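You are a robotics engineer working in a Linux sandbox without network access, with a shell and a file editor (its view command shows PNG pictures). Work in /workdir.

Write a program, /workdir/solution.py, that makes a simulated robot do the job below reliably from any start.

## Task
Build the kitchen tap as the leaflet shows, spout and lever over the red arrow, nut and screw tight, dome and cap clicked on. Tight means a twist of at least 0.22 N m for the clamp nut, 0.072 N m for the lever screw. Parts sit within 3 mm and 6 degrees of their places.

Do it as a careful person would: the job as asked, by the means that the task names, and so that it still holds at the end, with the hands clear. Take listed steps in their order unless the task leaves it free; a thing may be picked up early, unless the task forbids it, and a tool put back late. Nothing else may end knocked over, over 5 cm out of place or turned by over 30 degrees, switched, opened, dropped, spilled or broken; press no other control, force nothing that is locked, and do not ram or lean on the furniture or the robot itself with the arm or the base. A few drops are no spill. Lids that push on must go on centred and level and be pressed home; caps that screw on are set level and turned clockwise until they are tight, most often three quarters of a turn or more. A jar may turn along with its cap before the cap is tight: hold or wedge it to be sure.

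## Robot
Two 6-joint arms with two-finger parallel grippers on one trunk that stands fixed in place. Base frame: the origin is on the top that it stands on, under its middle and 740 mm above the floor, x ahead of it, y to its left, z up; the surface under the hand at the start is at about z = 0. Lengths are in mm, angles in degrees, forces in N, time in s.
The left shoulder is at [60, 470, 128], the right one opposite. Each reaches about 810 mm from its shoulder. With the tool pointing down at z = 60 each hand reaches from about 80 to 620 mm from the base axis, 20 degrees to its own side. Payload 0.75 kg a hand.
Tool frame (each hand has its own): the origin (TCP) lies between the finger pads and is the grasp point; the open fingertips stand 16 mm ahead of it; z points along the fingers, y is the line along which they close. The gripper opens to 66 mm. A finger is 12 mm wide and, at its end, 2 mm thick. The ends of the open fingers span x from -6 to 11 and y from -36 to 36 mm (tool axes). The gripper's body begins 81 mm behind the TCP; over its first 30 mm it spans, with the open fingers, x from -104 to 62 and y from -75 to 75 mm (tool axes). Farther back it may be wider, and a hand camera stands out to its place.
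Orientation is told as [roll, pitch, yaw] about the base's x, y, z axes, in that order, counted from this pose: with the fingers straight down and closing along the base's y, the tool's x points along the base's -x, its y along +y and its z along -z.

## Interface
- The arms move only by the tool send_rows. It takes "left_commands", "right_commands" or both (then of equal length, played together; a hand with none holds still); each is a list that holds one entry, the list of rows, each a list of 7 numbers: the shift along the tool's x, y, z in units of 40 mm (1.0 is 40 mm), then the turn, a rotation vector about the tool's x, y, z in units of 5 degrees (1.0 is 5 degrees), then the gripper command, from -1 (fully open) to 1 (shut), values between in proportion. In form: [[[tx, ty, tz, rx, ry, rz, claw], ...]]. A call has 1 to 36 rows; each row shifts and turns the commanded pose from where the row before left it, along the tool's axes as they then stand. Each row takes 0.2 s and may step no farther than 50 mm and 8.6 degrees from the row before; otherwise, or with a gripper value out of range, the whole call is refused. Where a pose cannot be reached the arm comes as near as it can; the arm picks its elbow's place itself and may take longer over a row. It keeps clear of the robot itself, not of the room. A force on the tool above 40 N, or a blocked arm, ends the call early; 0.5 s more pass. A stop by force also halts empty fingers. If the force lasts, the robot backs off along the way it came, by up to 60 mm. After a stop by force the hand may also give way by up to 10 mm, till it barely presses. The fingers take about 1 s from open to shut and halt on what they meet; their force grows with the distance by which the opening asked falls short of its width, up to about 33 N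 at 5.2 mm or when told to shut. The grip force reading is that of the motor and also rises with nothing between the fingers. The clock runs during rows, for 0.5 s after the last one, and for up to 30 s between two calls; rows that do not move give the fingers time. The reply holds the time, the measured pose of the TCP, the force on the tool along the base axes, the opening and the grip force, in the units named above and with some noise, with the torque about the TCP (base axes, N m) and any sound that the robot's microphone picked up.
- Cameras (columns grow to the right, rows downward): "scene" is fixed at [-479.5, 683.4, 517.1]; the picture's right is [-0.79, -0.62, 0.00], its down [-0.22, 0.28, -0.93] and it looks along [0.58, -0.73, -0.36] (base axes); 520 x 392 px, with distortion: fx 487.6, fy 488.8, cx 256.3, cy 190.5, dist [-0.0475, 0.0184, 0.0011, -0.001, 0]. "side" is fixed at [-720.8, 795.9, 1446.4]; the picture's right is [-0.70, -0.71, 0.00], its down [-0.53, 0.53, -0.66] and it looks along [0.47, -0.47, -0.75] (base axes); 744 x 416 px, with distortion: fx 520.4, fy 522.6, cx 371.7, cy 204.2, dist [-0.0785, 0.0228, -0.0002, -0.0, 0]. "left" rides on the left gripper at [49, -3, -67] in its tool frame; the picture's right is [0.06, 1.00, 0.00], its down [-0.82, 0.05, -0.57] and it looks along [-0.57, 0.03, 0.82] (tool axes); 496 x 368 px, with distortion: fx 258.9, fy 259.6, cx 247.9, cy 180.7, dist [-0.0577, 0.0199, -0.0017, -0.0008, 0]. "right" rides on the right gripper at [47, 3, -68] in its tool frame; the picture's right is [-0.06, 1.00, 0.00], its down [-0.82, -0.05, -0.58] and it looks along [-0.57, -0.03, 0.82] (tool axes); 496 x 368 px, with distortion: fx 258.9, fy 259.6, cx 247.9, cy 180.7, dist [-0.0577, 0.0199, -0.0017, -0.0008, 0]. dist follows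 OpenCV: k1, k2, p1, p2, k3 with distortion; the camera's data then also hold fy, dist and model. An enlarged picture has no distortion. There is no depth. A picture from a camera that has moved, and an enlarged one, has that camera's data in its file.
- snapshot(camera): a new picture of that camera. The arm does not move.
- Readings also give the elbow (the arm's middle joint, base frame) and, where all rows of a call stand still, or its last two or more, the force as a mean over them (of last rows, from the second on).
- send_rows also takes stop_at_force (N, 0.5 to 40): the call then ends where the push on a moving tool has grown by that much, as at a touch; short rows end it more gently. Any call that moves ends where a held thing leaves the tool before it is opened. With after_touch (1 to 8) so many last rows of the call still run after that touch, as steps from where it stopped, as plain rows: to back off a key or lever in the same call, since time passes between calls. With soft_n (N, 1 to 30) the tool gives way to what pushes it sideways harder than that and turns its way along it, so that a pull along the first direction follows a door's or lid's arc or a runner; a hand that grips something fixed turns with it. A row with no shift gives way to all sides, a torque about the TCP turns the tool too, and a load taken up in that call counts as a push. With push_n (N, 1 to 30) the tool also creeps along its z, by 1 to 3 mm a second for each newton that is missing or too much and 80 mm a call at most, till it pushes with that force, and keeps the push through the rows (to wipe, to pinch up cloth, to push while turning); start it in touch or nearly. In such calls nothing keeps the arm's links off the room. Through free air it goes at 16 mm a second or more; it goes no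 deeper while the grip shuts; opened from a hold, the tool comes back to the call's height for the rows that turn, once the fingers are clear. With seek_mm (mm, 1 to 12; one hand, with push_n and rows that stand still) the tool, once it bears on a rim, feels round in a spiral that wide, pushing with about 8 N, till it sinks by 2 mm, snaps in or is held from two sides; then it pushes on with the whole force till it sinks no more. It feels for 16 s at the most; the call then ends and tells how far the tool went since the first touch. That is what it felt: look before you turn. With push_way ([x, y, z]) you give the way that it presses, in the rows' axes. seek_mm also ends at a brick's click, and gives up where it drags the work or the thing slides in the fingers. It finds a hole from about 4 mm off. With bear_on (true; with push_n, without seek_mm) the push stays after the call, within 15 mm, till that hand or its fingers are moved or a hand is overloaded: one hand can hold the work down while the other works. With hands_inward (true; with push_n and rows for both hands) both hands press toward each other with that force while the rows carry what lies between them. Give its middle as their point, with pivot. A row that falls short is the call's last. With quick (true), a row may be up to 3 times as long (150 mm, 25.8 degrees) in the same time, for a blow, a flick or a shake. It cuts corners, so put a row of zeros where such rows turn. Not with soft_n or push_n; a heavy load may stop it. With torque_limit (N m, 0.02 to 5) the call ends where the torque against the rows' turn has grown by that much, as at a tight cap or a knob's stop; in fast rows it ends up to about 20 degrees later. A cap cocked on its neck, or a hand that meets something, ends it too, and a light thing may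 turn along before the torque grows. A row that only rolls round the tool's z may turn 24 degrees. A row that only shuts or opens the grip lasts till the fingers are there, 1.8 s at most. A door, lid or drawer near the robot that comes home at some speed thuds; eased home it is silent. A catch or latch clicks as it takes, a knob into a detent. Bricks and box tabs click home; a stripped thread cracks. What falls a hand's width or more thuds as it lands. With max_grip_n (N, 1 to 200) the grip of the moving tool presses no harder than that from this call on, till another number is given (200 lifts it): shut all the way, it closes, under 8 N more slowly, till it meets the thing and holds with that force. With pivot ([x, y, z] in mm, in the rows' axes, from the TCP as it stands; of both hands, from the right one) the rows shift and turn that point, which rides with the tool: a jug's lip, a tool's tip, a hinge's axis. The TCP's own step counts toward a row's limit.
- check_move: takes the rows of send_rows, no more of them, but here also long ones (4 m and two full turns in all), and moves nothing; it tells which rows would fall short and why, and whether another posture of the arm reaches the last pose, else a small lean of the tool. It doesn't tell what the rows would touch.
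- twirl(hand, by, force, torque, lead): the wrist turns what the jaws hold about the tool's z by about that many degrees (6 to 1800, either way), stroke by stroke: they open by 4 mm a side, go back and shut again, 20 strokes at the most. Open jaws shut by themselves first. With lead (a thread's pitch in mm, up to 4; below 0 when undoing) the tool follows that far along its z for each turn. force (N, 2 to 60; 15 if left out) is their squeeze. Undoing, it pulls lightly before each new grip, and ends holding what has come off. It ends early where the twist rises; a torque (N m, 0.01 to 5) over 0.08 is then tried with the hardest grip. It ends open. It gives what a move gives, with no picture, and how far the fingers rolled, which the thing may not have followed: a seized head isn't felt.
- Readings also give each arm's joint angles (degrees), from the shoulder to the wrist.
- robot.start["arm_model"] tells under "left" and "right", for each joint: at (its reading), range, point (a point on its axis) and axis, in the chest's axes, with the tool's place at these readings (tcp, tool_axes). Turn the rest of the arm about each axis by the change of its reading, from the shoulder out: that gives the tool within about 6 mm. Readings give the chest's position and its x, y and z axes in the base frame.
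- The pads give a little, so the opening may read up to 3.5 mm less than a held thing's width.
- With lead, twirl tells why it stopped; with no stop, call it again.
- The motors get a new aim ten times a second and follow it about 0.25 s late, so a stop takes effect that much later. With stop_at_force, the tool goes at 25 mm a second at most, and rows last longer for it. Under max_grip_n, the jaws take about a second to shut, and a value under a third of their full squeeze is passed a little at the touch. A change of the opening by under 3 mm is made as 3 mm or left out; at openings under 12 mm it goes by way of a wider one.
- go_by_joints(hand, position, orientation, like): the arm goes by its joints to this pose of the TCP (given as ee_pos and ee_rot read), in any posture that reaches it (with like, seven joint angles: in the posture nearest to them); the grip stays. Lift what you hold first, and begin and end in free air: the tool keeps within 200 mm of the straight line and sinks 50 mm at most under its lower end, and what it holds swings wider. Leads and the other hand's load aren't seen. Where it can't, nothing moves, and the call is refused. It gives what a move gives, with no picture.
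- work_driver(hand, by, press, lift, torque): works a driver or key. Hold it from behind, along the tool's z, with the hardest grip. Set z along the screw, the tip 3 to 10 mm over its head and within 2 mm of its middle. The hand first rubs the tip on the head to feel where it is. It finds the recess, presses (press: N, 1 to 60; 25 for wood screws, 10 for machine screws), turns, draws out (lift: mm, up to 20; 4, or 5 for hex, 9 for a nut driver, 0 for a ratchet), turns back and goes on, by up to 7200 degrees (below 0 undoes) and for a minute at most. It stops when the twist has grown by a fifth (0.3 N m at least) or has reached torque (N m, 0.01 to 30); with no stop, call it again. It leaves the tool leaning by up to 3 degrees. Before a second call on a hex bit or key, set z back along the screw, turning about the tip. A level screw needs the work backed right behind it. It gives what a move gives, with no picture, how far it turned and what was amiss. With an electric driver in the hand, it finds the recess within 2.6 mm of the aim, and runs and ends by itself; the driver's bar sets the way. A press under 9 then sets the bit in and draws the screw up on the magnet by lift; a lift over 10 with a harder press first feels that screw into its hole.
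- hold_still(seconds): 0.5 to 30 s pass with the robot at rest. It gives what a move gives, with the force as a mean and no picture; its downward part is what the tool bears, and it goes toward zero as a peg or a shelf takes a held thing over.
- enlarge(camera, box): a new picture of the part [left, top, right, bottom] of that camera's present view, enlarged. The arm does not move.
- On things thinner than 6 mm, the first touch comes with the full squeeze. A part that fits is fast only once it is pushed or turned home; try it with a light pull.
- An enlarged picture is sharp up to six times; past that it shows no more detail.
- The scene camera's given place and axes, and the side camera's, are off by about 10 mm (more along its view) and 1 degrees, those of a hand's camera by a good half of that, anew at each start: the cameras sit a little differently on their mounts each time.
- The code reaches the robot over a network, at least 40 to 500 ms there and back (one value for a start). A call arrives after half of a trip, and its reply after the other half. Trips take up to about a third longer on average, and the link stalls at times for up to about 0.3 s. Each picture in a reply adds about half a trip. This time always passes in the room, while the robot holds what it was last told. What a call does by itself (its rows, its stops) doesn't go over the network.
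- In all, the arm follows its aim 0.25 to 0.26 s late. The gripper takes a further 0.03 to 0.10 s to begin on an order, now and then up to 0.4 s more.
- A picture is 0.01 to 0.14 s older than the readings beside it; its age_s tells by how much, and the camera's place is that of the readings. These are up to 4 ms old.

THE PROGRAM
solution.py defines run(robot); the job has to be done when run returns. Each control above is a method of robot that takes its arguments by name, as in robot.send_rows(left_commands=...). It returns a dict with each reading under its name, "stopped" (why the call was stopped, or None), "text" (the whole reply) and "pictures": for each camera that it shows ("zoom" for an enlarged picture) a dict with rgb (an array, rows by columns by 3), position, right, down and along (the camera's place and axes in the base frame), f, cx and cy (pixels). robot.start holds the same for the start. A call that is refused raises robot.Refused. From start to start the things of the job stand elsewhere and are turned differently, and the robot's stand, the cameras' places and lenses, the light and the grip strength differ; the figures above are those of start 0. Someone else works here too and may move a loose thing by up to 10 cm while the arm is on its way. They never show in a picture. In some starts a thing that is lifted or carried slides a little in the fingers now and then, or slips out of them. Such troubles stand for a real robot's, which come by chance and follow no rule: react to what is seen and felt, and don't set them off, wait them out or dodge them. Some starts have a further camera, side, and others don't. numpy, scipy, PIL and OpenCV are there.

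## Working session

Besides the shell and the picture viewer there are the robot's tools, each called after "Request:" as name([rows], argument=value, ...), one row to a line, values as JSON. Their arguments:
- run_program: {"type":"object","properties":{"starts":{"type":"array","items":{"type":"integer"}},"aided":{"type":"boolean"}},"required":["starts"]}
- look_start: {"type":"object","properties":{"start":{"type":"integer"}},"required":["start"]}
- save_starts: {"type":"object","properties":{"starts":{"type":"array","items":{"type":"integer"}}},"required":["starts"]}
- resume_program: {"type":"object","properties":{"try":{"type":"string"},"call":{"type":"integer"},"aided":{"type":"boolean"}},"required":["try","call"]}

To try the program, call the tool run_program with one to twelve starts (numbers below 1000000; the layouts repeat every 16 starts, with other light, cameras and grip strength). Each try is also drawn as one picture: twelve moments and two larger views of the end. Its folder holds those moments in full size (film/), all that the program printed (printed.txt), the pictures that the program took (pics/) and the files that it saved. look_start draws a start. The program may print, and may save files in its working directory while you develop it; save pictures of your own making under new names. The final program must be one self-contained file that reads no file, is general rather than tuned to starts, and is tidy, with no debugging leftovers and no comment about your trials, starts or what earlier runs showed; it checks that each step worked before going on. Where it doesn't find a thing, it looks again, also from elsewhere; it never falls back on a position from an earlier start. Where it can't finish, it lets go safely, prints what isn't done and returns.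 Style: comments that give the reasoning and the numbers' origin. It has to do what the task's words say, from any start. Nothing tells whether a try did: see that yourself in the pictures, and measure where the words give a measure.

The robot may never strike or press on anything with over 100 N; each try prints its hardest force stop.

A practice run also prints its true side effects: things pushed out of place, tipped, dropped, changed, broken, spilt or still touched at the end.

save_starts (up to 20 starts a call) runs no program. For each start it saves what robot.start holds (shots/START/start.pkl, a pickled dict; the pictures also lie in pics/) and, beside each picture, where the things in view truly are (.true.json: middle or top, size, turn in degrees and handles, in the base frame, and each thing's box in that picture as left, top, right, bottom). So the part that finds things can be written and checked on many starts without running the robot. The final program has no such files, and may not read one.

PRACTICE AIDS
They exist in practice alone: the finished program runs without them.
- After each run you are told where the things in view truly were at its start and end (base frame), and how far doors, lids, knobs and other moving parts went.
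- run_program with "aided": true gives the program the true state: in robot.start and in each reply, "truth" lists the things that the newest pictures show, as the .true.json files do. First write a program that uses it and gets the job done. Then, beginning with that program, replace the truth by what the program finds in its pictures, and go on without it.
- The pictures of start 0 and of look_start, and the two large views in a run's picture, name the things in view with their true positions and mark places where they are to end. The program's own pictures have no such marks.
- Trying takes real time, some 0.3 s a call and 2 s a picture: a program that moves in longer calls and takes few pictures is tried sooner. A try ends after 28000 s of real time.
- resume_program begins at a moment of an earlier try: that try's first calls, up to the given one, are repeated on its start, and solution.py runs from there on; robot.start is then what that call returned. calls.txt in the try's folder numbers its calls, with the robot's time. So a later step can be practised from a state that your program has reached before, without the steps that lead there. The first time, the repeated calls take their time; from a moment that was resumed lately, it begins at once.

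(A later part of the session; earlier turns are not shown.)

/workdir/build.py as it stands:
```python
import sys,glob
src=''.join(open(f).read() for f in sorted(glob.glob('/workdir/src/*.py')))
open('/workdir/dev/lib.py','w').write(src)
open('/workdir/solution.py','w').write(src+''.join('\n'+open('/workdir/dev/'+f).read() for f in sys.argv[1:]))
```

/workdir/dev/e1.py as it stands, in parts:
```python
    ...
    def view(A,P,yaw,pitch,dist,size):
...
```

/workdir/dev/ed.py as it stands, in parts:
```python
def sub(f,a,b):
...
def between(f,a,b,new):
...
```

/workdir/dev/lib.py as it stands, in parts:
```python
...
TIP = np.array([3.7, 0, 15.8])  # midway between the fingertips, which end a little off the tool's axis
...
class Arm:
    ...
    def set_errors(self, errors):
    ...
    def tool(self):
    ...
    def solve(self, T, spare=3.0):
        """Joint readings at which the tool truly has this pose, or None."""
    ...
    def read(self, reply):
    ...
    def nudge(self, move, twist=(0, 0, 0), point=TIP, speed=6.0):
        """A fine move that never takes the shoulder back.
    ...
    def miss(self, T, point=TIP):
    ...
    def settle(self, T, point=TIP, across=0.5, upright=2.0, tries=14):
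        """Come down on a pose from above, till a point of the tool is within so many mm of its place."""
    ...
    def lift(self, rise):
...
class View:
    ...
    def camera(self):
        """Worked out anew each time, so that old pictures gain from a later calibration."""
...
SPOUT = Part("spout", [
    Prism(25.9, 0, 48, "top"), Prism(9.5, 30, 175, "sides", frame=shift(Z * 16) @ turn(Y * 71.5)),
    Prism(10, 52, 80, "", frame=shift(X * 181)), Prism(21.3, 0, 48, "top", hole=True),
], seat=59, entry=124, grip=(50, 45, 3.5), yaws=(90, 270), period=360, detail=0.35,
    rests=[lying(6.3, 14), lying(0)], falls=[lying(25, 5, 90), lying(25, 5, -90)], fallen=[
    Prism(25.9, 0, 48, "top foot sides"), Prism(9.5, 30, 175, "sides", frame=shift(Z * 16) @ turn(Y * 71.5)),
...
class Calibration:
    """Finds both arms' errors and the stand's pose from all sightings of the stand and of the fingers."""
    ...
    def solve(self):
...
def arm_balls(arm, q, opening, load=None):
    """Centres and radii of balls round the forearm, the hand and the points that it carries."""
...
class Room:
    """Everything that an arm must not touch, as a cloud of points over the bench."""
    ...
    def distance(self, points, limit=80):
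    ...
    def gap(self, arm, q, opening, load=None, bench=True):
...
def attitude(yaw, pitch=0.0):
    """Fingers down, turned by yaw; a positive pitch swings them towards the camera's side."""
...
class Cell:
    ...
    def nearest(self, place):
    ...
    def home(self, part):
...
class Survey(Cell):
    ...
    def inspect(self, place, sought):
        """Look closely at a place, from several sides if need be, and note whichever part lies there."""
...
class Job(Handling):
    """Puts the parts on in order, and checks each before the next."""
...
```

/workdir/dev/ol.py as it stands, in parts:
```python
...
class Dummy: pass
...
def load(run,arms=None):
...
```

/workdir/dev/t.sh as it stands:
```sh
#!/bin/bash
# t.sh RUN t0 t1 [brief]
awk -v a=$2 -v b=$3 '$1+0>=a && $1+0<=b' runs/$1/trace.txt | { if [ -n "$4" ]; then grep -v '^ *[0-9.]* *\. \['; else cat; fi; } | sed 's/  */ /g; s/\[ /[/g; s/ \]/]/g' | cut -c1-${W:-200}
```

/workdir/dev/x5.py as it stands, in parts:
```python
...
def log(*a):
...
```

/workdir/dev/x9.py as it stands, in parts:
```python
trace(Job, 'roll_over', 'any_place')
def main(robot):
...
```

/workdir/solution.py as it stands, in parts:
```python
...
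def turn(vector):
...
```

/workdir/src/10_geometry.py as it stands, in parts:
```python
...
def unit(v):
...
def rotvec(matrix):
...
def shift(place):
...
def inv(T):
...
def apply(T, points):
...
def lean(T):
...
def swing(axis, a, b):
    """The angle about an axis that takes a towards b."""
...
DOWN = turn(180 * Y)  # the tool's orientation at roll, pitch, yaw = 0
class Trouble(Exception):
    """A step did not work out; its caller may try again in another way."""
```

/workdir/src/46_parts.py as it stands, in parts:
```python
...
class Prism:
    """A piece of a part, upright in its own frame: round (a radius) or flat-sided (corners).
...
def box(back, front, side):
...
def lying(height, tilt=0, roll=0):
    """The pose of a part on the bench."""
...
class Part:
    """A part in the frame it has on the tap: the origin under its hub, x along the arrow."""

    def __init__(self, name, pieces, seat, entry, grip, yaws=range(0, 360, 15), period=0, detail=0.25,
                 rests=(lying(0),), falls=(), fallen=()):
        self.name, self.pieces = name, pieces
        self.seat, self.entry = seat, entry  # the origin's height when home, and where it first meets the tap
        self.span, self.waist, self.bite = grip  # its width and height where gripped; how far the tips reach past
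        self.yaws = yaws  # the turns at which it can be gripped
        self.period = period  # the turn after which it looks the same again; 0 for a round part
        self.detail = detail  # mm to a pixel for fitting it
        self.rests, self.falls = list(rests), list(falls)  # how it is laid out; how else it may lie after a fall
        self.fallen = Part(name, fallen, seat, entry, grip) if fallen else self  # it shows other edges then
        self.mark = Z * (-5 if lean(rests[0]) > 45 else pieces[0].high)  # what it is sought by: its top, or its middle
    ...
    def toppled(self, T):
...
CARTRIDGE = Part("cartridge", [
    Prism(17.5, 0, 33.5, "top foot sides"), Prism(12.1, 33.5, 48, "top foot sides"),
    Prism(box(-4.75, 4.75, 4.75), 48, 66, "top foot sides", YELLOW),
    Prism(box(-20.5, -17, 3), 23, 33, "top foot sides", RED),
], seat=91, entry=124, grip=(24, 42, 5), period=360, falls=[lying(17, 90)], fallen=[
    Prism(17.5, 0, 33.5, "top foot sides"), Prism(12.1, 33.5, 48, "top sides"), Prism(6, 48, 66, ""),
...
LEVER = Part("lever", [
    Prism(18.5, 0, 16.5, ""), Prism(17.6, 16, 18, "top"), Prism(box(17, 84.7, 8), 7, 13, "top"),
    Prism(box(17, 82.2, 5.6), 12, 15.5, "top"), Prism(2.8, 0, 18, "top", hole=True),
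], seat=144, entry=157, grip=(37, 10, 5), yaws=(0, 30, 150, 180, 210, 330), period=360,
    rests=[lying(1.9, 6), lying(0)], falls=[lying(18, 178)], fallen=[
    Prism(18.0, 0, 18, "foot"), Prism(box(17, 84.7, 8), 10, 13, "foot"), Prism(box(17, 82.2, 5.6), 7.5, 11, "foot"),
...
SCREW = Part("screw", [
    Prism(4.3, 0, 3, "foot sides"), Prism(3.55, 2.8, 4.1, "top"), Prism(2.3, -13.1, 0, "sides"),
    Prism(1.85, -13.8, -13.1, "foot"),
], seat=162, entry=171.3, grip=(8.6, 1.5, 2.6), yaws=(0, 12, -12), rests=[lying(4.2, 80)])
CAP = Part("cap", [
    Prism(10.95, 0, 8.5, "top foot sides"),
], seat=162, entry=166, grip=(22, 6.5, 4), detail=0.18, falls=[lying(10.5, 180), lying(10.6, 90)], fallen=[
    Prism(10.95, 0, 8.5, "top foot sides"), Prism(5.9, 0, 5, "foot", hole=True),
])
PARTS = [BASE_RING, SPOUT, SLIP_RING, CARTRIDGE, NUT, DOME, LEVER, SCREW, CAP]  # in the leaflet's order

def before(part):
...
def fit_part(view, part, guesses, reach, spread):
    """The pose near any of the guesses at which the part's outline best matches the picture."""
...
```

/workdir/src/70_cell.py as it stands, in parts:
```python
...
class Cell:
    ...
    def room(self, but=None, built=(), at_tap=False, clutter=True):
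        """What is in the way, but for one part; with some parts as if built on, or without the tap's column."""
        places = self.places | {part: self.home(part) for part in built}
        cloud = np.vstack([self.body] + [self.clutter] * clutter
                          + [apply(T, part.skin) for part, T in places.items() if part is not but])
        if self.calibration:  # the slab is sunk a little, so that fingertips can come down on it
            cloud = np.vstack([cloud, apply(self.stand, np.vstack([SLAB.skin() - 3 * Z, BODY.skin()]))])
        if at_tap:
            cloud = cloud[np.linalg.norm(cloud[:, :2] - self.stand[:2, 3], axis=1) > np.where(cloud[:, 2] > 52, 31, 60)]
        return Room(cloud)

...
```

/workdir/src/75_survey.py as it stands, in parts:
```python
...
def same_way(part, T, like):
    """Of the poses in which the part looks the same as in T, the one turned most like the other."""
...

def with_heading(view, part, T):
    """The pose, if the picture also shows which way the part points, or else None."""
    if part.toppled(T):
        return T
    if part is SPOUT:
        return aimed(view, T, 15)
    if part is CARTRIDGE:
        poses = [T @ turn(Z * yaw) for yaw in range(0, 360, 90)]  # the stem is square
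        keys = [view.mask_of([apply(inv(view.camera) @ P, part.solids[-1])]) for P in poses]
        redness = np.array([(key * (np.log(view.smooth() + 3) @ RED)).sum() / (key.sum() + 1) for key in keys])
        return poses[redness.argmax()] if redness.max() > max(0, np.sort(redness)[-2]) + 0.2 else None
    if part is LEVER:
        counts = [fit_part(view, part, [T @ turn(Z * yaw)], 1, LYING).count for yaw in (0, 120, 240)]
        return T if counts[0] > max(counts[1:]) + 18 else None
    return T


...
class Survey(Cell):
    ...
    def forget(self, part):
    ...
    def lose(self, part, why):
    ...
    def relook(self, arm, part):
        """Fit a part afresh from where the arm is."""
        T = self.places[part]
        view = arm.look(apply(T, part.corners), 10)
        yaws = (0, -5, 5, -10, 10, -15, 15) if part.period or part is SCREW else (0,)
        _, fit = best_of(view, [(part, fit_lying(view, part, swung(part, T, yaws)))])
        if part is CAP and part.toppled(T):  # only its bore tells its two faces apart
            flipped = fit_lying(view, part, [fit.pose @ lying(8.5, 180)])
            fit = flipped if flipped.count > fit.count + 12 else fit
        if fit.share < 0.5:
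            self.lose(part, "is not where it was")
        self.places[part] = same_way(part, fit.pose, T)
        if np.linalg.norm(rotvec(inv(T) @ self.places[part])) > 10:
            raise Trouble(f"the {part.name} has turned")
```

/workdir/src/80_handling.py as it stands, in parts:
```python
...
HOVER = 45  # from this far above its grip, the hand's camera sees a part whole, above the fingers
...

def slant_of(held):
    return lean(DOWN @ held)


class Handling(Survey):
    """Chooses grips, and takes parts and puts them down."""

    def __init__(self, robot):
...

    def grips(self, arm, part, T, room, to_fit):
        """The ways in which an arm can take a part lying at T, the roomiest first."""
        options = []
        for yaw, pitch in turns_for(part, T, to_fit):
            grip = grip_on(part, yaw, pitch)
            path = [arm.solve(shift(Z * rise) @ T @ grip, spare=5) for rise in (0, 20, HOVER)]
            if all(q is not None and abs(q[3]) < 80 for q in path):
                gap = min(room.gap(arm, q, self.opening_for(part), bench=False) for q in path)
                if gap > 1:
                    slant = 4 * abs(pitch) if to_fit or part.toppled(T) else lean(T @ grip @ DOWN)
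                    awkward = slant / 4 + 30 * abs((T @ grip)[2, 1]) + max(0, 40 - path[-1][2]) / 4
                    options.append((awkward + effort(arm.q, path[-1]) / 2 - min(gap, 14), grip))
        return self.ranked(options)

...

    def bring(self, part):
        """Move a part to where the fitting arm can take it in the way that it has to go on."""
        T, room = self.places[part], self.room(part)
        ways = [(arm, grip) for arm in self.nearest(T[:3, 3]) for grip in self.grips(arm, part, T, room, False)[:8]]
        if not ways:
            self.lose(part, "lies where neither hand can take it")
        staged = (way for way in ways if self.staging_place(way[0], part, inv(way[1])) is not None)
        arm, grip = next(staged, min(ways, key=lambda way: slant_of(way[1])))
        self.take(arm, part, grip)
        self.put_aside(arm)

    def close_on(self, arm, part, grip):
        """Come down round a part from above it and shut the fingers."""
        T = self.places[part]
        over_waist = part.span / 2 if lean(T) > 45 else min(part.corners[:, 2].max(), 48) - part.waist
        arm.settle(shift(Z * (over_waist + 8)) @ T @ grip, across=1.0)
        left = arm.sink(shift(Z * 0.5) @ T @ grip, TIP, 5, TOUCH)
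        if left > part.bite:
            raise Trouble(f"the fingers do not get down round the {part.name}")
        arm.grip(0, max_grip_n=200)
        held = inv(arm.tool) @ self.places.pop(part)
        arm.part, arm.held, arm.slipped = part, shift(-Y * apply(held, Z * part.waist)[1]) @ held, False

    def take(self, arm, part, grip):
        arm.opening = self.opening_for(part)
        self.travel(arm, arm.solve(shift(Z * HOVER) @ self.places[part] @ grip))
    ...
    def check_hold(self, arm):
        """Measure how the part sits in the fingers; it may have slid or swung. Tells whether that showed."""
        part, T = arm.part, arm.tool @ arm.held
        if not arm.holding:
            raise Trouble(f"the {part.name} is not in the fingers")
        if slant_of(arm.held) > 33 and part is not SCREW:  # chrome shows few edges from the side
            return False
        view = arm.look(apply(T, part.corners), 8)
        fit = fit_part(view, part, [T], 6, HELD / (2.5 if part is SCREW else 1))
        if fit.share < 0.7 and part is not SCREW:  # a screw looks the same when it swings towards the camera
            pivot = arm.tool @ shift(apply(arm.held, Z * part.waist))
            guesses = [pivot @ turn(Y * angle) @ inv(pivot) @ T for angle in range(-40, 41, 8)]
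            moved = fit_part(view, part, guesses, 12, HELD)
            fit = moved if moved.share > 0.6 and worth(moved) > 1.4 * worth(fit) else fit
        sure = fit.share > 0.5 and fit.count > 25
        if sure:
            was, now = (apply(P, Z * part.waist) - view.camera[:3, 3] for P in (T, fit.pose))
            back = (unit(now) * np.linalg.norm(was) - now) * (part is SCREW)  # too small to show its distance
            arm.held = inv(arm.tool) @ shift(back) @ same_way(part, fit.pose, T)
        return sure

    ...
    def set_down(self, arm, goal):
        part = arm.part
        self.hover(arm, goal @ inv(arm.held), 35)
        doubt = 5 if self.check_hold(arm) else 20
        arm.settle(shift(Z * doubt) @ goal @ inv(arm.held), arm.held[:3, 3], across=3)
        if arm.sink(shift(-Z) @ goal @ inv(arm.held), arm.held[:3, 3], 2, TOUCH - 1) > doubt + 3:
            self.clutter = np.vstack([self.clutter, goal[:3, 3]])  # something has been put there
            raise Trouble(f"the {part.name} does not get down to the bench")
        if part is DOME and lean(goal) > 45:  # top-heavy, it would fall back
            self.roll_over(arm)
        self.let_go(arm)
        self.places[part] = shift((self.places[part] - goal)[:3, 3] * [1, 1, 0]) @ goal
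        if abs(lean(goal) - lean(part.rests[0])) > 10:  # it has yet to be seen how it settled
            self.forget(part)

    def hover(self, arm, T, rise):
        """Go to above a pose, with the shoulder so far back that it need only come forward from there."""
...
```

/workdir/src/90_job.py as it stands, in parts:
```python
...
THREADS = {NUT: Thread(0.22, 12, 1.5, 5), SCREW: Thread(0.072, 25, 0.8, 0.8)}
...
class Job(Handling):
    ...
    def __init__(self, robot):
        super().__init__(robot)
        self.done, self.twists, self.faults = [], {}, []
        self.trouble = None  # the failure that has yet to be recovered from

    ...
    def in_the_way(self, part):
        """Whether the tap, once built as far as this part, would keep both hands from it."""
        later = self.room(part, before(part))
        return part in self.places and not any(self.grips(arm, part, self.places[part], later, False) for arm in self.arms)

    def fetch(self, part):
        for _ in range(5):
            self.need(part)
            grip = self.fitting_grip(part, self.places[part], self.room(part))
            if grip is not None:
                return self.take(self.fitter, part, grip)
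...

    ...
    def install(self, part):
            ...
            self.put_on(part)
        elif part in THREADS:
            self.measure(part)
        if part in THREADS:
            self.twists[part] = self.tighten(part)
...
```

View /workdir/v/a.png

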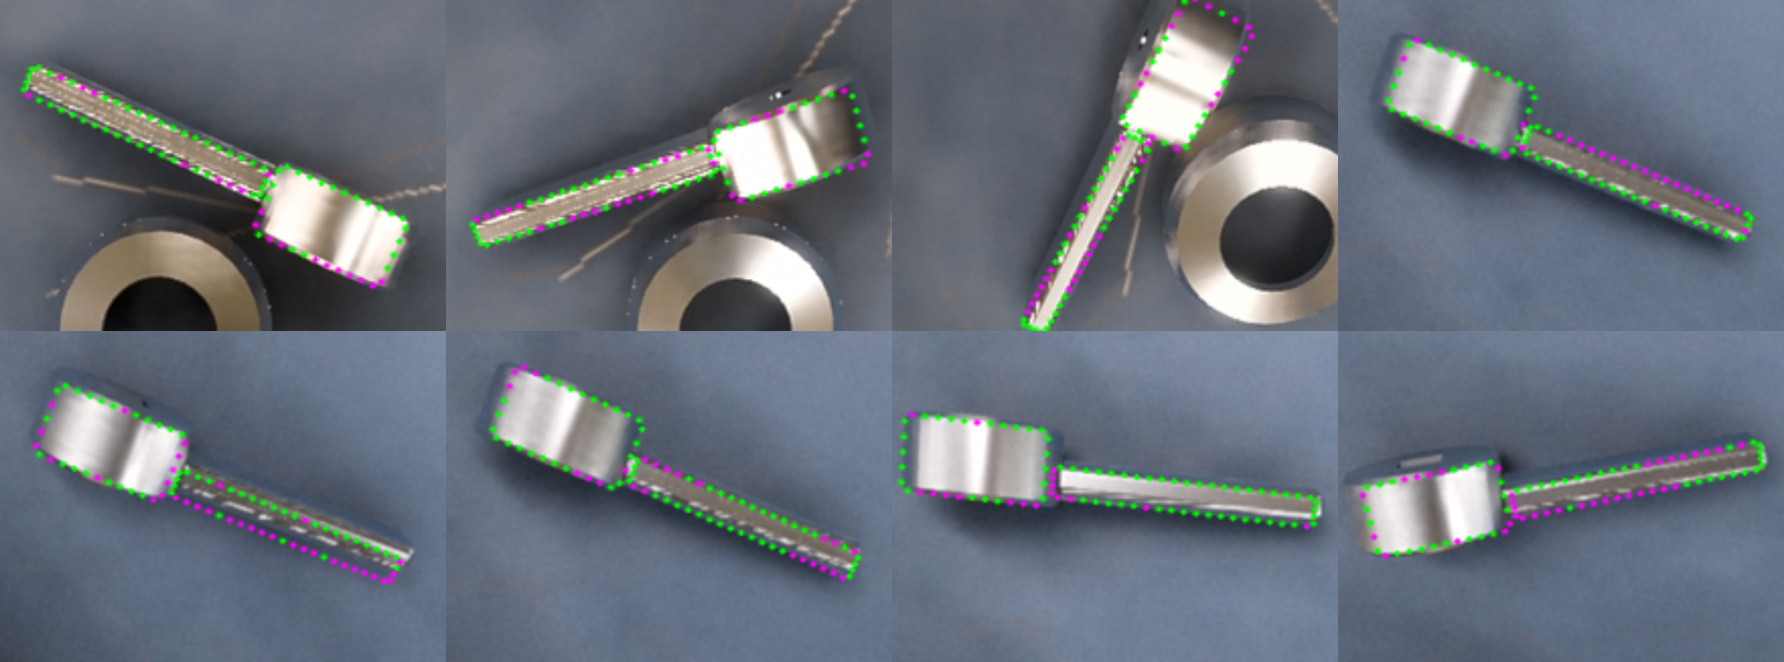

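```bash
cd /workdir && export OMP_NUM_THREADS=1; grep -n -E 'fallen|\.falls' src/*.py dev/dbg.py dev/aid.py dev/tr.py dev/smoke.py; python3 - <<'E'
import sys; sys.path.insert(0,'/workdir/dev')
from ed import *
P='src/46_parts.py'
import ed, inspect
print(inspect.getsource(ed))
E
```

```text
src/46_parts.py:88:                 rests=(lying(0),), falls=(), fallen=()):
src/46_parts.py:95:        self.rests, self.falls = list(rests), list(falls)  # how it is laid out; how else it may lie after a fall
src/46_parts.py:96:        self.fallen = Part(name, fallen, seat, entry, grip) if fallen else self  # it shows other edges then
src/46_parts.py:131:    rests=[lying(6.3, 14), lying(0)], falls=[lying(25, 5, 90), lying(25, 5, -90)], fallen=[
src/46_parts.py:141:], seat=91, entry=124, grip=(24, 42, 5), period=360, falls=[lying(17, 90)], fallen=[
src/46_parts.py:149:], seat=111.5, entry=129, grip=(54, 13, 5), falls=[lying(25, 180)], fallen=[
src/46_parts.py:156:    rests=[lying(1.9, 6), lying(0)], falls=[lying(18, 178)], fallen=[
src/46_parts.py:166:], seat=162, entry=166, grip=(22, 6.5, 4), detail=0.18, falls=[lying(10.5, 180), lying(10.6, 90)], fallen=[
src/46_parts.py:187:    shape = part.fallen if part.toppled(guesses[0]) else part
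src/75_survey.py:123:    ways = {part: [part.rests] + [[fall] for fall in part.falls if part is lost] for part in parts}
src/75_survey.py:201:            if part in self.first_seen and part.falls:
src/90_job.py:303:                if math.dist(self.last_seen[part][:2], self.stand[:2, 3]) < 15:  # it may have fallen into place
def sub(f,a,b):
    f='/workdir/'+f; s=open(f).read(); assert s.count(a)==1,(f,a,s.count(a)); open(f,'w').write(s.replace(a,b))
def between(f,a,b,new):
    f='/workdir/'+f; s=open(f).read(); assert s.count(a)==1,(f,a,s.count(a)); i=s.index(a); j=s.index(b,i) if b else len(s); open(f,'w').write(s[:i]+new+s[j:])
```

```bash
cd /workdir && export OMP_NUM_THREADS=1; python3 - <<'E'
import sys; sys.path.insert(0,'/workdir/dev')
from ed import *
P='src/46_parts.py'
sub(P,"rests=(lying(0),), falls=(), fallen=()):","rests=(lying(0),), falls=(), on_side=(), inverted=()):")
sub(P,"""        self.fallen = Part(name, fallen, seat, entry, grip) if fallen else self  # it shows other edges then
""","""        self.fallen = [Part(name, shown, seat, entry, grip) if shown else self for shown in (on_side, inverted)]
""")
sub(P,'''    """A part in the frame it has on the tap: the origin under its hub, x along the arrow."""
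''','''    """A part in the frame it has on the tap: the origin under its hub, x along the arrow.

    Once it has fallen over it shows other edges, which on_side and inverted give.
    """
''')
sub(P,"lying(25, 5, -90)], fallen=[","lying(25, 5, -90)], on_side=[")
sub(P,"grip=(24, 42, 5), period=360, falls=[lying(17, 90)], fallen=[","grip=(24, 44, 4.5), period=360, falls=[lying(17, 90)], on_side=[")
sub(P,"falls=[lying(25, 180)], fallen=[","falls=[lying(25, 180)], inverted=[")
sub(P,"""falls=[lying(18, 178)], fallen=[
""","""falls=[lying(18, 178), lying(18, 7, 90), lying(18, 7, -90)], on_side=[
    Prism(box(-17, 17, 8.75), 0, 0.1, "top", frame=lying(8.75, 0, 90)),
    Prism(box(19, 84, 3), 0, 0.1, "top", frame=lying(11.5, 0, 90)),
], inverted=[
""")
between(P,"], seat=162, entry=166, grip=(22, 6.5, 4)","PARTS = [","""], seat=162, entry=166, grip=(22, 6.5, 4), detail=0.18, falls=[lying(10.6, 90)])
BORE = Part("cap's bore", [
    Prism(10.95, 0, 8.5, ""), Prism(5.9, 0, 5, "foot", hole=True),
], seat=162, entry=166, grip=(22, 6.5, 4), detail=0.18)
""")
sub(P,"shape = part.fallen if part.toppled(guesses[0]) else part","shape = part.fallen[int(lean(guesses[0]) > 135)] if part.toppled(guesses[0]) else part")
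S='src/75_survey.py'
sub(S,'''def with_heading(view, part, T):
    """The pose, if the picture also shows which way the part points, or else None."""
    if part.toppled(T):
''','''def by_its_bore(view, T):
    """The cap's pose, turned over if need be; only the bore tells its two faces apart."""
    towards = unit(apply(inv(T), view.camera[:3, 3]))[2]
    if abs(towards) < 0.4:
        return T
    open_side, shut_side = [T, T @ lying(8.5, 180)][::1 if towards < 0 else -1]
    return open_side if fit_part(view, BORE, [open_side], 1.5, np.ones(6)).share > 0.5 else shut_side


def with_heading(view, part, T):
    """The pose, if the picture also shows which way the part points, or else None."""
    if part is CAP:
        return by_its_bore(view, T)
    if part.toppled(T):
''')
between(S,"        if part is CAP and part.toppled(T):","        if np.linalg.norm(rotvec(inv(T)","""        if fit.share < 0.5:
            self.lose(part, "is not where it was")
        self.places[part] = same_way(part, fit.pose, T)
        if (part is CARTRIDGE or part.toppled(T)) and (seen := with_heading(view, part, self.places[part])) is not None:
            self.places[part] = seen
""")
H='src/80_handling.py'
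sub(H,'''def slant_of(held):
    return lean(DOWN @ held)
''','''def slant_of(held):
    return lean(DOWN @ held)


def held_sideways(part, held):
    return slant_of(held) > 33 and part is not SCREW
''')
sub(H,"        if slant_of(arm.held) > 33 and part is not SCREW:  # chrome","        if held_sideways(part, arm.held):  # chrome")
sub(H,"""        if abs(lean(goal) - lean(part.rests[0])) > 10:  # it has yet to be seen how it settled
            self.forget(part)
""","""        if held_sideways(part, arm.held) or abs(lean(goal) - lean(part.rests[0])) > 10:
            self.forget(part)  # it has yet to be seen how it settled
""")
sub(H,"""[1]) @ held, False
""","""[1]) @ held, False
        if not arm.holding:
            raise Trouble(f"the {part.name} is not between the fingers")
""")
sub(H,"    def grips(self, arm, part, T, room, to_fit):","    def grips(self, arm, part, T, room, to_fit, least_gap=1):")
sub(H,"                if gap > 1:","                if gap > least_gap:")
sub(H,'''    def bring(self, part):
        """Move a part to where the fitting arm can take it in the way that it has to go on."""
        T, room = self.places[part], self.room(part)
''','''    def tip_back(self, part):
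        """On its side, the lever's bar is in the way of a grip, so shut fingers ease it over onto its foot."""
        T, room = self.places[part], self.room(part)
        outward = unit(T[:3, 2] * [1, 1, 0])
        for arm, yaw in itertools.product(self.nearest(T[:3, 3]), (90, 270, 0, 180)):
            path = [shift(T[:3, 3] * [1, 1, 0] + outward * along + Z * 28) @ attitude(swing(Z, X, outward) + yaw)
                    @ shift(-TIP) for along in (34, 25, 16, 7, -1)]  # it balances after 17 mm
            ends = [arm.solve(P, 6) for P in (shift(Z * HOVER) @ path[0], path[0], path[-1])]
            if all(q is not None and room.gap(arm, q, 0, bench=False) > 4 for q in ends):
                arm.opening = 0
                self.hover(arm, path[0], HOVER)
                self.relook(arm, part)
                arm.settle(path[0], across=2)
                for P in path[1:]:
                    arm.nudge(arm.miss(P)[0].clip(-12, 12), speed=4)
                arm.lift(HOVER)
                return self.forget(part)
        self.lose(part, "lies where neither hand can reach it")

    def bring(self, part):
        """Move a part to where the fitting arm can take it in the way that it has to go on."""
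        T, room = self.places[part], self.room(part)
        if part is LEVER and 45 < lean(T) < 135:
            return self.tip_back(part)
''')
J='src/90_job.py'
sub(J,'''        """Whether the tap, once built as far as this part, would keep both hands from it."""
        later = self.room(part, before(part))
        return part in self.places and not any(self.grips(arm, part, self.places[part], later, False) for arm in self.arms)
''','''        """Whether the tap, once built as far as this part, would leave both hands short of room to take it."""
        def roomy(room):
            return any(self.grips(arm, part, self.places[part], room, False, 8) for arm in self.arms)

        return part in self.places and not roomy(self.room(part, before(part), clutter=False))
''')
E
grep -n "def lean" -A3 src/10_geometry.py; grep -c clear_away runs/034*/trace.txt runs/033*/trace.txt; cat dev/feas.py | head -40; cat dev/mkres.py
```

```text
61:def lean(T):
62-    return math.degrees(math.acos(np.clip(T[2, 2], -1, 1)))
63-
64-
runs/034_start110/trace.txt:0
runs/034_start111/trace.txt:0
runs/034_start112/trace.txt:0
runs/034_start113/trace.txt:0
runs/034_start114/trace.txt:1
runs/034_start115/trace.txt:0
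runs/034_start116/trace.txt:0
runs/034_start117/trace.txt:0
runs/034_start118/trace.txt:1
runs/034_start119/trace.txt:0
runs/033_start100/trace.txt:0
runs/033_start101/trace.txt:0
runs/033_start102/trace.txt:1
runs/033_start103/trace.txt:0
runs/033_start104/trace.txt:0
runs/033_start105/trace.txt:0
runs/033_start106/trace.txt:0
runs/033_start107/trace.txt:0
runs/033_start108/trace.txt:0
runs/033_start109/trace.txt:0
from ol import *
import json,time
class D: truth={}
exec(open('/workdir/dev/aid.py').read().split('def peek')[0])
def cell(k):
    rb=Dummy(); rb.start=pickle.load(open(f'/workdir/shots/{k}/start.pkl','rb')); D.truth={}
    for f in glob.glob(f'/workdir/shots/{k}/pics/*.true.json'):
        j=json.load(open(f))
        for t in (j if isinstance(j,list) else j['things']): D.truth[t['name']]=t
    c=Handling(rb); d=np.array(D.truth['cross screwdriver']['centre']); s=[d[0]-129,d[1]+245,0]
    c.calibration=Calibration(c.arms,pose(rot(Z*90),s)); aided_survey(c); return c
def plan(c,tag):
    out=[]; t0=time.time()
    for p in PARTS:
        if p not in c.places: continue
        later=c.room(p,PARTS[:PARTS.index(p)])
        if not any(c.grips(a,p,c.places[p],later,False) for a in c.arms) and c.fitting_grip(p,c.places[p],later) is None:
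            try: a,g,goal=c.plan_to_bring(p); out.append(f'early {p.name}:{a.side[0]}{goal[:2,3].astype(int)}'); c.places[p]=goal
            except Trouble as e: out.append(f'EARLYFAIL {p.name} {c.places[p][:2,3].round()} h{heading(c.places[p]):.0f}')
    for p in PARTS:
        if p not in c.places: out.append('?'+p.name); c.places[p]=c.home(p); continue
        if c.fitting_grip(p,c.places[p],c.room(p)) is None:
            try: a,g,goal=c.plan_to_bring(p); out.append(f'{p.name[:4]}:{a.side[0]}{lean(c.places[p]@g@DOWN):.0f}{goal[:2,3].astype(int)}'.replace('  ',' '))
            except Trouble as e: out.append(f'FAIL {p.name} {c.places[p][:2,3].round()} h{heading(c.places[p]):.0f}')
        c.places[p]=c.home(p)
    print(tag,c.stand[:2,3].round(),' '.join(out),f'{time.time()-t0:.0f}s',flush=True)
if __name__=='__main__':
    for k in map(int,sys.argv[1:]): plan(cell(k),k)
"""mkres.py RUN CALL -> dev/res.py: state to resume from"""
import sys,pickle,base64,zlib
run='/workdir/runs/'+sys.argv[1]; n=int(sys.argv[2])
L=pickle.load(open(run+'/log.pkl','rb')); S=pickle.load(open(run+'/state.pkl','rb'))
start={k:v for k,v in L[0][2].items() if k!='truth'}; truth={}
for _,_,r in L[:n+1]:
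    for t in r.get('truth',[]): truth[t['name']]=t
last=[r for _,_,r in L[:n+1] if 'left_ee_pos' in r][-1]
st=dict(start=start,last={k:v for k,v in last.items() if k!='truth'},errors=S['errors'],stand=S['stand'],truth=truth,snap=S.get('snaps',{}).get(n+1),clutter=S['clutter'].astype('int16'))
open('/workdir/dev/res.py','w').write('import base64, zlib\nRES = pickle.loads(zlib.decompress(base64.b85decode(%r)))\n'%base64.b85encode(zlib.compress(pickle.dumps(st)))+'''
def resumed(robot):
    robot.start = RES['start']; D.L[0] = ('start', {}, copy.deepcopy(RES['start']))
    for n, p in robot.start['pictures'].items(): p['rgb'] = np.zeros((392, 520, 3) if n == 'scene' else (368, 496, 3), np.uint8)
    c = Job(robot); D.truth = RES['truth'] | D.truth; c.calibration = Calibration(c.arms, RES['stand']); c.clutter = RES['clutter'].astype(float)
    for a in c.arms: a.set_errors(RES['errors'][a.side]); a.read(RES['last']); a.aim = a.q.copy(); a.opening = a.width
    s = RES['snap']; by = {p.name: p for p in PARTS}
    if s:
        for a in c.arms: a.aim, a.opening, p, a.held = s[a.side]; a.part = by.get(p)
        c.places = {by[n]: T for n, T in s['places'].items()}; c.done = [by[n] for n in s['done']]
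    else:
        aided_survey(c)
        for a in c.arms: a.resync()
    return c
''')
print(L[n][0],L[n][2].get('clock'),bool(st['snap']))
```

```bash
cd /workdir && export OMP_NUM_THREADS=1; python3 build.py dbg.py aid.py tr.py x5.py; cat > dev/t25.py <<'E'
from pv import *
run='runs/034_start118'
S=pickle.load(open(run+'/state.pkl','rb')); L=pickle.load(open(run+'/log.pkl','rb'))
for c,p in L[0][2]['pictures'].items(): p['rgb']=cv2.imread(f'{run}/pics/000_{c}.png')[:,:,::-1]
rb=Dummy(); rb.start=L[0][2]; c=Job(rb)
for a in c.arms: a.set_errors(S['errors'][a.side])
c.calibration=Calibration(c.arms,S['stand']); a=c.arms[0]; a.set_errors(S['errors']['left'])
for k in (751,752,759,766,775,779):
    if 'left_ee_pos' not in L[k][2]: continue
    a.read(L[k][2]); ce,ra=arm_balls(a,a.q,24.6)
    print(k,a.q.round(),a.force)
    for n,cl in (('spout',apply(c.home(SPOUT),SPOUT.skin)),('body',c.body),('clutter',S['clutter'])):
        d=Room(cl).distance(ce)-ra; i=d.argmin(); print('  ',n,d[i].round(1),apply(inv(a.tool),ce[i]).round(),ce[i].round())
    print('  tool x',a.tool[:3,0].round(2),'z',a.tool[:3,2].round(2))
for k in range(700,800):
    for t in L[k][2].get('truth',[]):
        if t['name']=='tap spout': print(k,t['centre'],t.get('yaw',t.get('turn')))
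E
python3 dev/t25.py; grep -E 'clear_away|bearing' runs/034_start118/trace.txt
```

```text
751 [ 41.  -3. 143.  66.  21.  80.] [-3.7  2.7  9.2]
   spout 1.8 [  0. -60. -97.] [315. 276. 118.]
   body 38.0 [   0.   -0. -125.] [252. 278. 140.]
   clutter 38.0 [   0.   -0. -125.] [252. 278. 140.]
  tool x [ 0.17 -0.79  0.59] z [ 0.15 -0.57 -0.81]
752 [ 40.  -2. 143.  70.  20.  74.] [-5.  10.6 18.8]
   spout 1.4 [  0. -60. -97.] [318. 276. 117.]
   body 38.0 [  -0.    0. -125.] [255. 279. 138.]
   clutter 38.0 [  -0.    0. -125.] [255. 279. 138.]
  tool x [ 0.16 -0.78  0.61] z [ 0.16 -0.59 -0.79]
759 [ 40.  -2. 143.  69.  20.  76.] [-4.   8.3 15.9]
   spout 0.6 [ -0. -60. -97.] [318. 275. 117.]
   body 38.0 [  -0.    0. -125.] [256. 278. 138.]
   clutter 38.0 [  -0.    0. -125.] [256. 278. 138.]
  tool x [ 0.16 -0.78  0.6 ] z [ 0.16 -0.58 -0.8 ]
766 [ 40.  -2. 143.  69.  21.  75.] [-2.2  6.7 17. ]
   spout 0.8 [ -0. -60. -97.] [318. 275. 117.]
   body 38.0 [  -0.    0. -125.] [255. 278. 138.]
   clutter 38.0 [  -0.    0. -125.] [255. 278. 138.]
  tool x [ 0.16 -0.78  0.6 ] z [ 0.16 -0.58 -0.8 ]
775 [ 40.  -1. 143.  69.  21.  76.] [-2.   0.8  1.5]
   spout 2.8 [ -0. -60. -97.] [316. 277. 107.]
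   body 38.0 [   0.    0. -125.] [253. 279. 129.]
   clutter 38.0 [   0.    0. -125.] [253. 279. 129.]
  tool x [ 0.18 -0.79  0.58] z [ 0.13 -0.57 -0.81]
779 [ 40.   2. 144.  77.  20.  66.] [1.2 0.1 2.5]
   spout 5.6 [  0. -60. -97.] [316. 275.  95.]
   body 38.0 [  -0.    0. -125.] [254. 278. 117.]
   clutter 27.7 [-100.  -12. -127.] [248. 361.  60.]
  tool x [ 0.17 -0.79  0.59] z [ 0.13 -0.57 -0.81]
700 [327.0, 144.0, 101.0] -88.0
701 [327.0, 144.0, 101.0] -88.0
702 [327.0, 144.0, 101.0] -88.0
703 [327.0, 144.0, 101.0] -88.0
704 [327.0, 144.0, 101.0] -88.0
705 [327.0, 144.0, 101.0] -88.0
706 [327.0, 144.0, 101.0] -88.0
707 [327.0, 144.0, 101.0] -88.0
708 [327.0, 144.0, 101.0] -88.0
709 [327.0, 144.0, 101.0] -88.0
710 [327.0, 144.0, 101.0] -88.0
711 [327.0, 144.0, 101.0] -88.0
712 [327.0, 144.0, 101.0] -88.0
713 [327.0, 144.0, 101.0] -88.0
714 [327.0, 144.0, 101.0] -88.0
715 [327.0, 144.0, 101.0] -88.0
716 [327.0, 144.0, 101.0] -88.0
717 [327.0, 144.0, 101.0] -88.0
718 [327.0, 144.0, 101.0] -88.0
719 [327.0, 144.0, 101.0] -88.0
720 [327.0, 144.0, 101.0] -88.0
721 [327.0, 144.0, 101.0] -88.0
722 [327.0, 144.0, 101.0] -88.0
723 [327.0, 144.0, 101.0] -88.0
724 [327.0, 144.0, 101.0] -88.0
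725 [327.0, 144.0, 101.0] -88.0
726 [327.0, 144.0, 101.0] -88.0
727 [327.0, 144.0, 101.0] -88.0
728 [327.0, 144.0, 101.0] -88.0
729 [327.0, 144.0, 101.0] -88.0
730 [327.0, 144.0, 101.0] -88.0
731 [327.0, 144.0, 101.0] -88.0
732 [327.0, 144.0, 101.0] -88.0
733 [327.0, 144.0, 101.0] -88.0
734 [327.0, 144.0, 101.0] -88.0
735 [327.0, 144.0, 101.0] -88.0
736 [327.0, 144.0, 101.0] -88.0
737 [327.0, 144.0, 101.0] -88.0
738 [327.0, 144.0, 101.0] -88.0
739 [327.0, 144.0, 101.0] -88.0
740 [327.0, 144.0, 101.0] -88.0
741 [327.0, 144.0, 101.0] -88.0
742 [327.0, 144.0, 101.0] -88.0
743 [327.0, 144.0, 101.0] -88.0
744 [327.0, 144.0, 101.0] -88.0
745 [327.0, 144.0, 101.0] -88.0
746 [327.0, 144.0, 101.0] -88.0
747 [327.0, 144.0, 101.0] -88.0
748 [327.0, 144.0, 101.0] -88.0
749 [327.0, 144.0, 101.0] -88.0
750 [327.0, 144.0, 101.0] -88.0
751 [328.0, 144.0, 100.0] -88.0
752 [329.0, 144.0, 100.0] -89.0
753 [329.0, 144.0, 101.0] -89.0
754 [330.0, 144.0, 101.0] -90.0
755 [330.0, 144.0, 101.0] -90.0
756 [330.0, 144.0, 101.0] -90.0
757 [330.0, 144.0, 101.0] -90.0
758 [330.0, 144.0, 101.0] -90.0
759 [331.0, 144.0, 101.0] -91.0
760 [331.0, 144.0, 100.0] -91.0
761 [331.0, 144.0, 101.0] -91.0
762 [331.0, 144.0, 101.0] -91.0
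763 [331.0, 144.0, 101.0] -91.0
764 [331.0, 144.0, 101.0] -91.0
765 [332.0, 144.0, 101.0] -91.0
766 [332.0, 144.0, 100.0] -92.0
767 [332.0, 144.0, 101.0] -92.0
768 [332.0, 144.0, 101.0] -92.0
769 [332.0, 144.0, 101.0] -92.0
770 [332.0, 144.0, 101.0] -92.0
771 [332.0, 144.0, 101.0] -92.0
772 [332.0, 144.0, 101.0] -92.0
773 [332.0, 144.0, 101.0] -92.0
774 [332.0, 144.0, 101.0] -92.0
775 [332.0, 144.0, 101.0] -92.0
776 [332.0, 144.0, 101.0] -92.0
777 [332.0, 144.0, 101.0] -92.0
778 [332.0, 144.0, 101.0] -92.0
779 [332.0, 144.0, 101.0] -92.0
780 [332.0, 144.0, 101.0] -92.0
781 [332.0, 144.0, 101.0] -92.0
782 [332.0, 144.0, 101.0] -92.0
783 [332.0, 144.0, 101.0] -92.0
784 [332.0, 144.0, 101.0] -92.0
785 [332.0, 144.0, 101.0] -92.0
786 [332.0, 144.0, 101.0] -92.0
787 [332.0, 144.0, 101.0] -92.0
788 [332.0, 144.0, 101.0] -92.0
789 [332.0, 144.0, 101.0] -92.0
790 [332.0, 144.0, 101.0] -92.0
791 [332.0, 144.0, 101.0] -92.0
792 [332.0, 144.0, 101.0] -92.0
793 [332.0, 144.0, 101.0] -92.0
794 [332.0, 144.0, 101.0] -92.0
795 [332.0, 144.0, 101.0] -92.0
796 [332.0, 144.0, 101.0] -92.0
797 [332.0, 144.0, 101.0] -92.0
798 [332.0, 144.0, 101.0] -92.0
799 [332.0, 144.0, 101.0] -92.0
 248.2  clear_away(cap) #160
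 395.4   bearing(spout) #287
 399.9   bearing -> 0.00
1452.2   bearing(spout) #1150
1455.1   bearing -> -3.00
1477.2   bearing(spout) #1168
1479.4   bearing -> -1.00
1479.4   bearing(lever) #1170
1482.5   bearing -> 0.02
```

```bash
cd /workdir && export OMP_NUM_THREADS=1; python3 - <<'E'
import sys; sys.path.insert(0,'/workdir/dev')
from ed import *
H='src/80_handling.py'
sub(H,"    def grips(self, arm, part, T, room, to_fit, least_gap=1):","    def grips(self, arm, part, T, room, to_fit):")
sub(H,"                if gap > least_gap:","                if gap > 1:")
J='src/90_job.py'
between(J,'''        """Whether the tap, once built as far''',"    def fetch(",'''        """Whether the tap, once built as far as this part, would keep both hands from it."""
        later = self.room(part, before(part))
        return part in self.places and not any(self.grips(arm, part, self.places[part], later, False) for arm in self.arms)

''')
C='src/70_cell.py'
sub(C,"""        cloud = np.vstack([self.body] + [self.clutter] * clutter
                          + [apply(T, part.skin) for part, T in places.items() if part is not but])
""","""        skins = [apply(T @ turn(Z * yaw), part.skin) for part, T in places.items() if part is not but
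                 for yaw in ((0, -3, 3) if part is SPOUT else (0,))]  # the spout swivels as the work goes on
        cloud = np.vstack([self.body] + [self.clutter] * clutter + skins)
""")
sub(J,"        self.trouble = None  # the failure","        self.corrections = collections.Counter()\n        self.trouble = None  # the failure")
sub(J,"""            if part in THREADS:
                break
            if part in (CARTRIDGE""","""            self.corrections[part] += 1
            if part in THREADS or self.corrections[part] > 8:  # what still does not go is not forced
                break
            if part in (CARTRIDGE""")
E
python3 dev/mkres.py 034_start116 618; sed -i "s/trace(Job, 'roll_over', 'any_place')/trace(Job, 'roll_over', 'any_place', 'tip_back')/" dev/x9.py dev/x8.py; python3 build.py dbg.py aid.py tr.py x5.py res.py x9.py; python3 -c "import ast;ast.parse(open('solution.py').read())"
```

```text
send_rows 1010.6 True
```

Request:
resume_program(try="034_start116", call=618, aided=true)

```text
start 116: the program ran to its end; ended at 1272 s after 136 calls; force stops 0; side effects: none; picture: runs/035_start116/film.png
truly, at the start (base frame, mm): base ring middle [98.0, 230.0, 5.0], turned 92.0 degrees; tap spout middle [349.0, 307.0, 28.0], turned -32.0 degrees; slip ring middle [215.0, 270.0, 15.0], turned -90.0 degrees; tap cartridge middle [193.0, 91.0, 33.0], turned -93.0 degrees; tap lever middle [295.0, -158.0, 9.0], turned 119.0 degrees; clamp nut middle [149.0, -127.0, 7.0], turned -101.0 degrees; dome cover middle [57.0, -249.0, 12.0], turned 126.0 degrees; lever screw middle [235.0, -282.0, 3.0], turned 106.0 degrees; lever cap middle [369.0, -105.0, 5.0], turned 169.0 degrees; cross screwdriver middle [409.0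, -235.0, 106.0], turned 92.0 degrees; leaflet middle [611.0, 69.0, 133.0], turned -86.0 degrees
truly, at the end (base frame, mm): base ring middle [280.0, 10.0, 55.0], turned -152.0 degrees; tap spout middle [281.0, 94.0, 101.0], turned -90.0 degrees; slip ring middle [280.0, 10.0, 109.0], turned -60.0 degrees; tap cartridge middle [280.0, 8.0, 124.0], turned -92.0 degrees; tap lever middle [110.0, 40.0, 15.0], turned -86.0 degrees; clamp nut middle [280.0, 10.0, 122.0], turned -75.0 degrees; dome cover middle [280.0, 10.0, 124.0], turned -88.0 degrees; lever screw middle [235.0, -282.0, 3.0], turned 106.0 degrees; lever cap middle [369.0, -105.0, 5.0], turned 169.0 degrees; cross screwdriver middle [409.0, -235.0, 106.0], turned 92.0 degrees
```

```bash
cd /workdir && W=200 dev/t.sh 035_start116 1000 1300 | grep -v -E 'locate|search|inspect' | grep -v -E 'BEST.*s0\.[0-5]' | head -90
```

```text
1049.2 BEST v7 lever Fit([143.6 17.8 13.2] h116.2 l89.6 s0.83 n68) mark [158.4 25.1 13.4] true ([143.0, 51.0, 15.0], 117.0, 90, [-10.0, 40.0]) [('leve', 0.83), ('scre', 0.58), ('cap', 0.46)]
1049.2 heading [143.6 17.8 13.2] h116.2 l89.6
1049.2 bring(lever) #20
1049.2 tip_back(lever) #20
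1055.3 relook(left,lever) #21
1055.3 !! relook the lever is not where it was
1055.3 !! tip_back the lever is not where it was
1055.3 !! bring the lever is not where it was
1055.3 recover() #22
1058.8 grip [10.] 200 w 10.0 F [1. -2. 2.] tip [176.3 28.3 90.]
1087.4 BEST v18 lever Fit([143.7 18.4 13.8] h116.2 l91.0 s0.80 n66) mark [158.5 25.6 13.5] true ([143.0, 51.0, 15.0], 117.0, 90, [-10.0, 40.0]) [('leve', 0.8), ('cap', 0.51), ('scre', 0.35)]
1087.4 heading [143.7 18.4 13.8] h116.2 l91.0
1087.4 bring(lever) #41
1087.4 tip_back(lever) #41
1093.3 relook(left,lever) #42
1093.3 !! relook the lever is not where it was
1093.3 !! tip_back the lever is not where it was
1093.3 !! bring the lever is not where it was
1093.3 RIGHTED lever 0 ([143.0, 51.0, 15.0], 117.0, 90, [-10.0, 40.0]) None
1093.3 recover() #44
1097.6 grip [10.] 200 w 10.0 F [0. -2. 1.] tip [177.1 29.5 82.5]
1118.8 BEST v28 lever Fit([145.6 14.2 18.] h116.0 l90.0 s0.70 n57) mark [160.4 21.4 18.] true ([143.0, 51.0, 15.0], 117.0, 90, [-10.0, 40.0]) [('leve', 0.7), ('scre', 0.56), ('cap', 0.42)]
1118.8 heading [145.6 14.2 18.] h116.0 l90.0
1118.8 bring(lever) #59
1118.8 tip_back(lever) #59
1126.2 relook(left,lever) #60
1126.2 heading [144.9 13.8 14.2] h115.9 l90.5
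1129.6 . [-0.9 0.8 -50.2] [1.4 0.4 -0.2] got [-1.1 1. -51.9] at [176.2 29.1 40.1] F [0. -1. 2.] M [0.17 0.07 0.] w 0.0
1130.9 . [0. -0. -8.7] [0.3 0. 0.1] got [-0.2 0.3 -9.9] at [176. 29.4 30.2] F [-0. 1. 2.] M [-0.05 0.07 0.02] w 0.0
1132.0 . [0.1 -0.2 -0.6] [0. -0. 0.1] got [0.1 0.2 -0.8] at [176.1 29.6 29.4] F [-1. -0. 2.] M [0.07 0.07 0.] w 0.0
1132.0 settle True 3 [0.1 -0.5 -1.4] [-0.1 -0. 0.1]
1133.5 . [-8. -4.5 -1.4] [0. 0. 0.] got [-8.2 -1.2 -4.2] at [167.9 28.4 25.2] F [-1. 8. 0.] M [-0.07 0.02 0.02] w 0.0
1135.0 . [-7.9 -7.2 2.8] [0. 0. 0.] got [-7.3 -7.7 2.4] at [160.6 20.7 27.7] F [-2. 8. -0.] M [-0.18 -0.03 -0.03] w 0.0
1136.5 . [-8.6 -3.5 0.3] [0. 0. 0.] got [-7.7 -2.9 1.1] at [152.9 17.8 28.8] F [-1. 8. 2.] M [-0.21 -0.04 -0.03] w 0.0
1138.0 . [-8.1 -4.1 -0.8] [0. 0. 0.] got [-7.5 -3. -0.8] at [145.4 14.8 28.] F [1. 8. 3.] M [0.14 -0.01 -0.02] w 0.0
1139.9 RIGHTED lever 1 ([129.0, 43.0, 15.0], 105.0, 90, [-10.0, 39.0]) None
1170.3 BEST v40 lever Fit([123.1 8.7 20.1] h103.6 l90.0 s0.70 n57) mark [139.1 12.5 20.] true ([129.0, 43.0, 15.0], 105.0, 90, [-10.0, 39.0]) [('leve', 0.7), ('scre', 0.61), ('cap', 0.41)]
1170.3 heading [123.1 8.7 20.1] h103.6 l90.0
1170.3 bring(lever) #86
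1170.3 tip_back(lever) #86
1178.1 relook(left,lever) #87
1178.1 heading [121.9 6.5 20.1] h101.4 l90.0
1181.3 . [0. -3.1 -46.1] [0.9 0. -0.3] got [1.3 -8.2 -42.] at [157.4 12.3 44.8] F [1. -2. 4.] M [0.16 0.07 0.02] w 0.0
1182.8 . [-1. 3.5 -12.5] [1. 0.2 -0.] got [-0.8 3.2 -12.5] at [156.6 15.6 32.3] F [1. -2. 2.] M [0.17 0.05 0.] w 0.0
1183.9 . [-0.3 0.6 -1.7] [0. 0.1 0.2] got [0. -0.1 -2.5] at [156.6 15.5 29.8] F [1. -2. 3.] M [0.19 0.03 0.04] w 0.0
1183.9 settle True 3 [-0.5 1.2 -1.8] [-0. 0.2 0.4]
1185.4 . [-9.2 -1. -1.8] [0. 0. 0.] got [-9. 0.1 -2.7] at [147.6 15.6 27.1] F [1. -2. 2.] M [0.24 0.06 -0.01] w 0.0
1186.9 . [-9. -3.2 0.9] [0. 0. 0.] got [-7.5 -1.6 0.3] at [140.2 14. 27.4] F [-0. 2. 1.] M [-0.08 -0.02 -0.01] w 0.0
1188.4 . [-10.3 -3.7 0.6] [0. 0. 0.] got [-9.9 -1.3 -0.9] at [130.3 12.7 26.4] F [1. 6. 2.] M [-0.19 -0.03 -0.01] w 0.0
1190.0 . [-8.2 -4.3 1.6] [0. 0. 0.] got [-8.6 -4. 1.3] at [121.6 8.7 27.7] F [-0. 9. 1.] M [-0.18 -0.07 -0.02] w 0.0
1191.8 RIGHTED lever 2 ([110.0, 40.0, 15.0], 94.0, 90, [-10.0, 39.0]) None
1225.1 BEST v52 lever Fit([97.9 6.5 14.6] h92.8 l90.3 s0.74 n61) mark [114.4 7.3 14.5] true ([110.0, 40.0, 15.0], 94.0, 90, [-10.0, 39.0]) [('leve', 0.74), ('cap', 0.44), ('scre', 0.37)]
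1225.1 heading [97.9 6.5 14.6] h92.8 l90.3
1225.1 bring(lever) #113
1225.1 tip_back(lever) #113
1225.1 !! tip_back the lever lies where neither hand can reach it
1225.1 !! bring the lever lies where neither hand can reach it
1225.1 recover() #113
1230.5 grip [75.9] 200 w 65.9 F [1. -4. 2.] tip [116.2 9.2 179.5]
1268.4 BEST v64 lever Fit([97.9 5.5 15.4] h94.0 l89.0 s0.79 n65) mark [114.3 6.7 15.6] true ([110.0, 40.0, 15.0], 94.0, 90, [-10.0, 39.0]) [('leve', 0.79), ('scre', 0.51), ('cap', 0.49)]
1268.4 heading [97.9 5.5 15.4] h94.0 l89.0
1268.4 bring(lever) #136
1268.4 tip_back(lever) #136
1268.4 !! tip_back the lever lies where neither hand can reach it
1268.4 !! bring the lever lies where neither hand can reach it
1268.4 RIGHTED lever 3 ([110.0, 40.0, 15.0], 94.0, 90, [-10.0, 39.0]) None
1268.4 cpu 70
```

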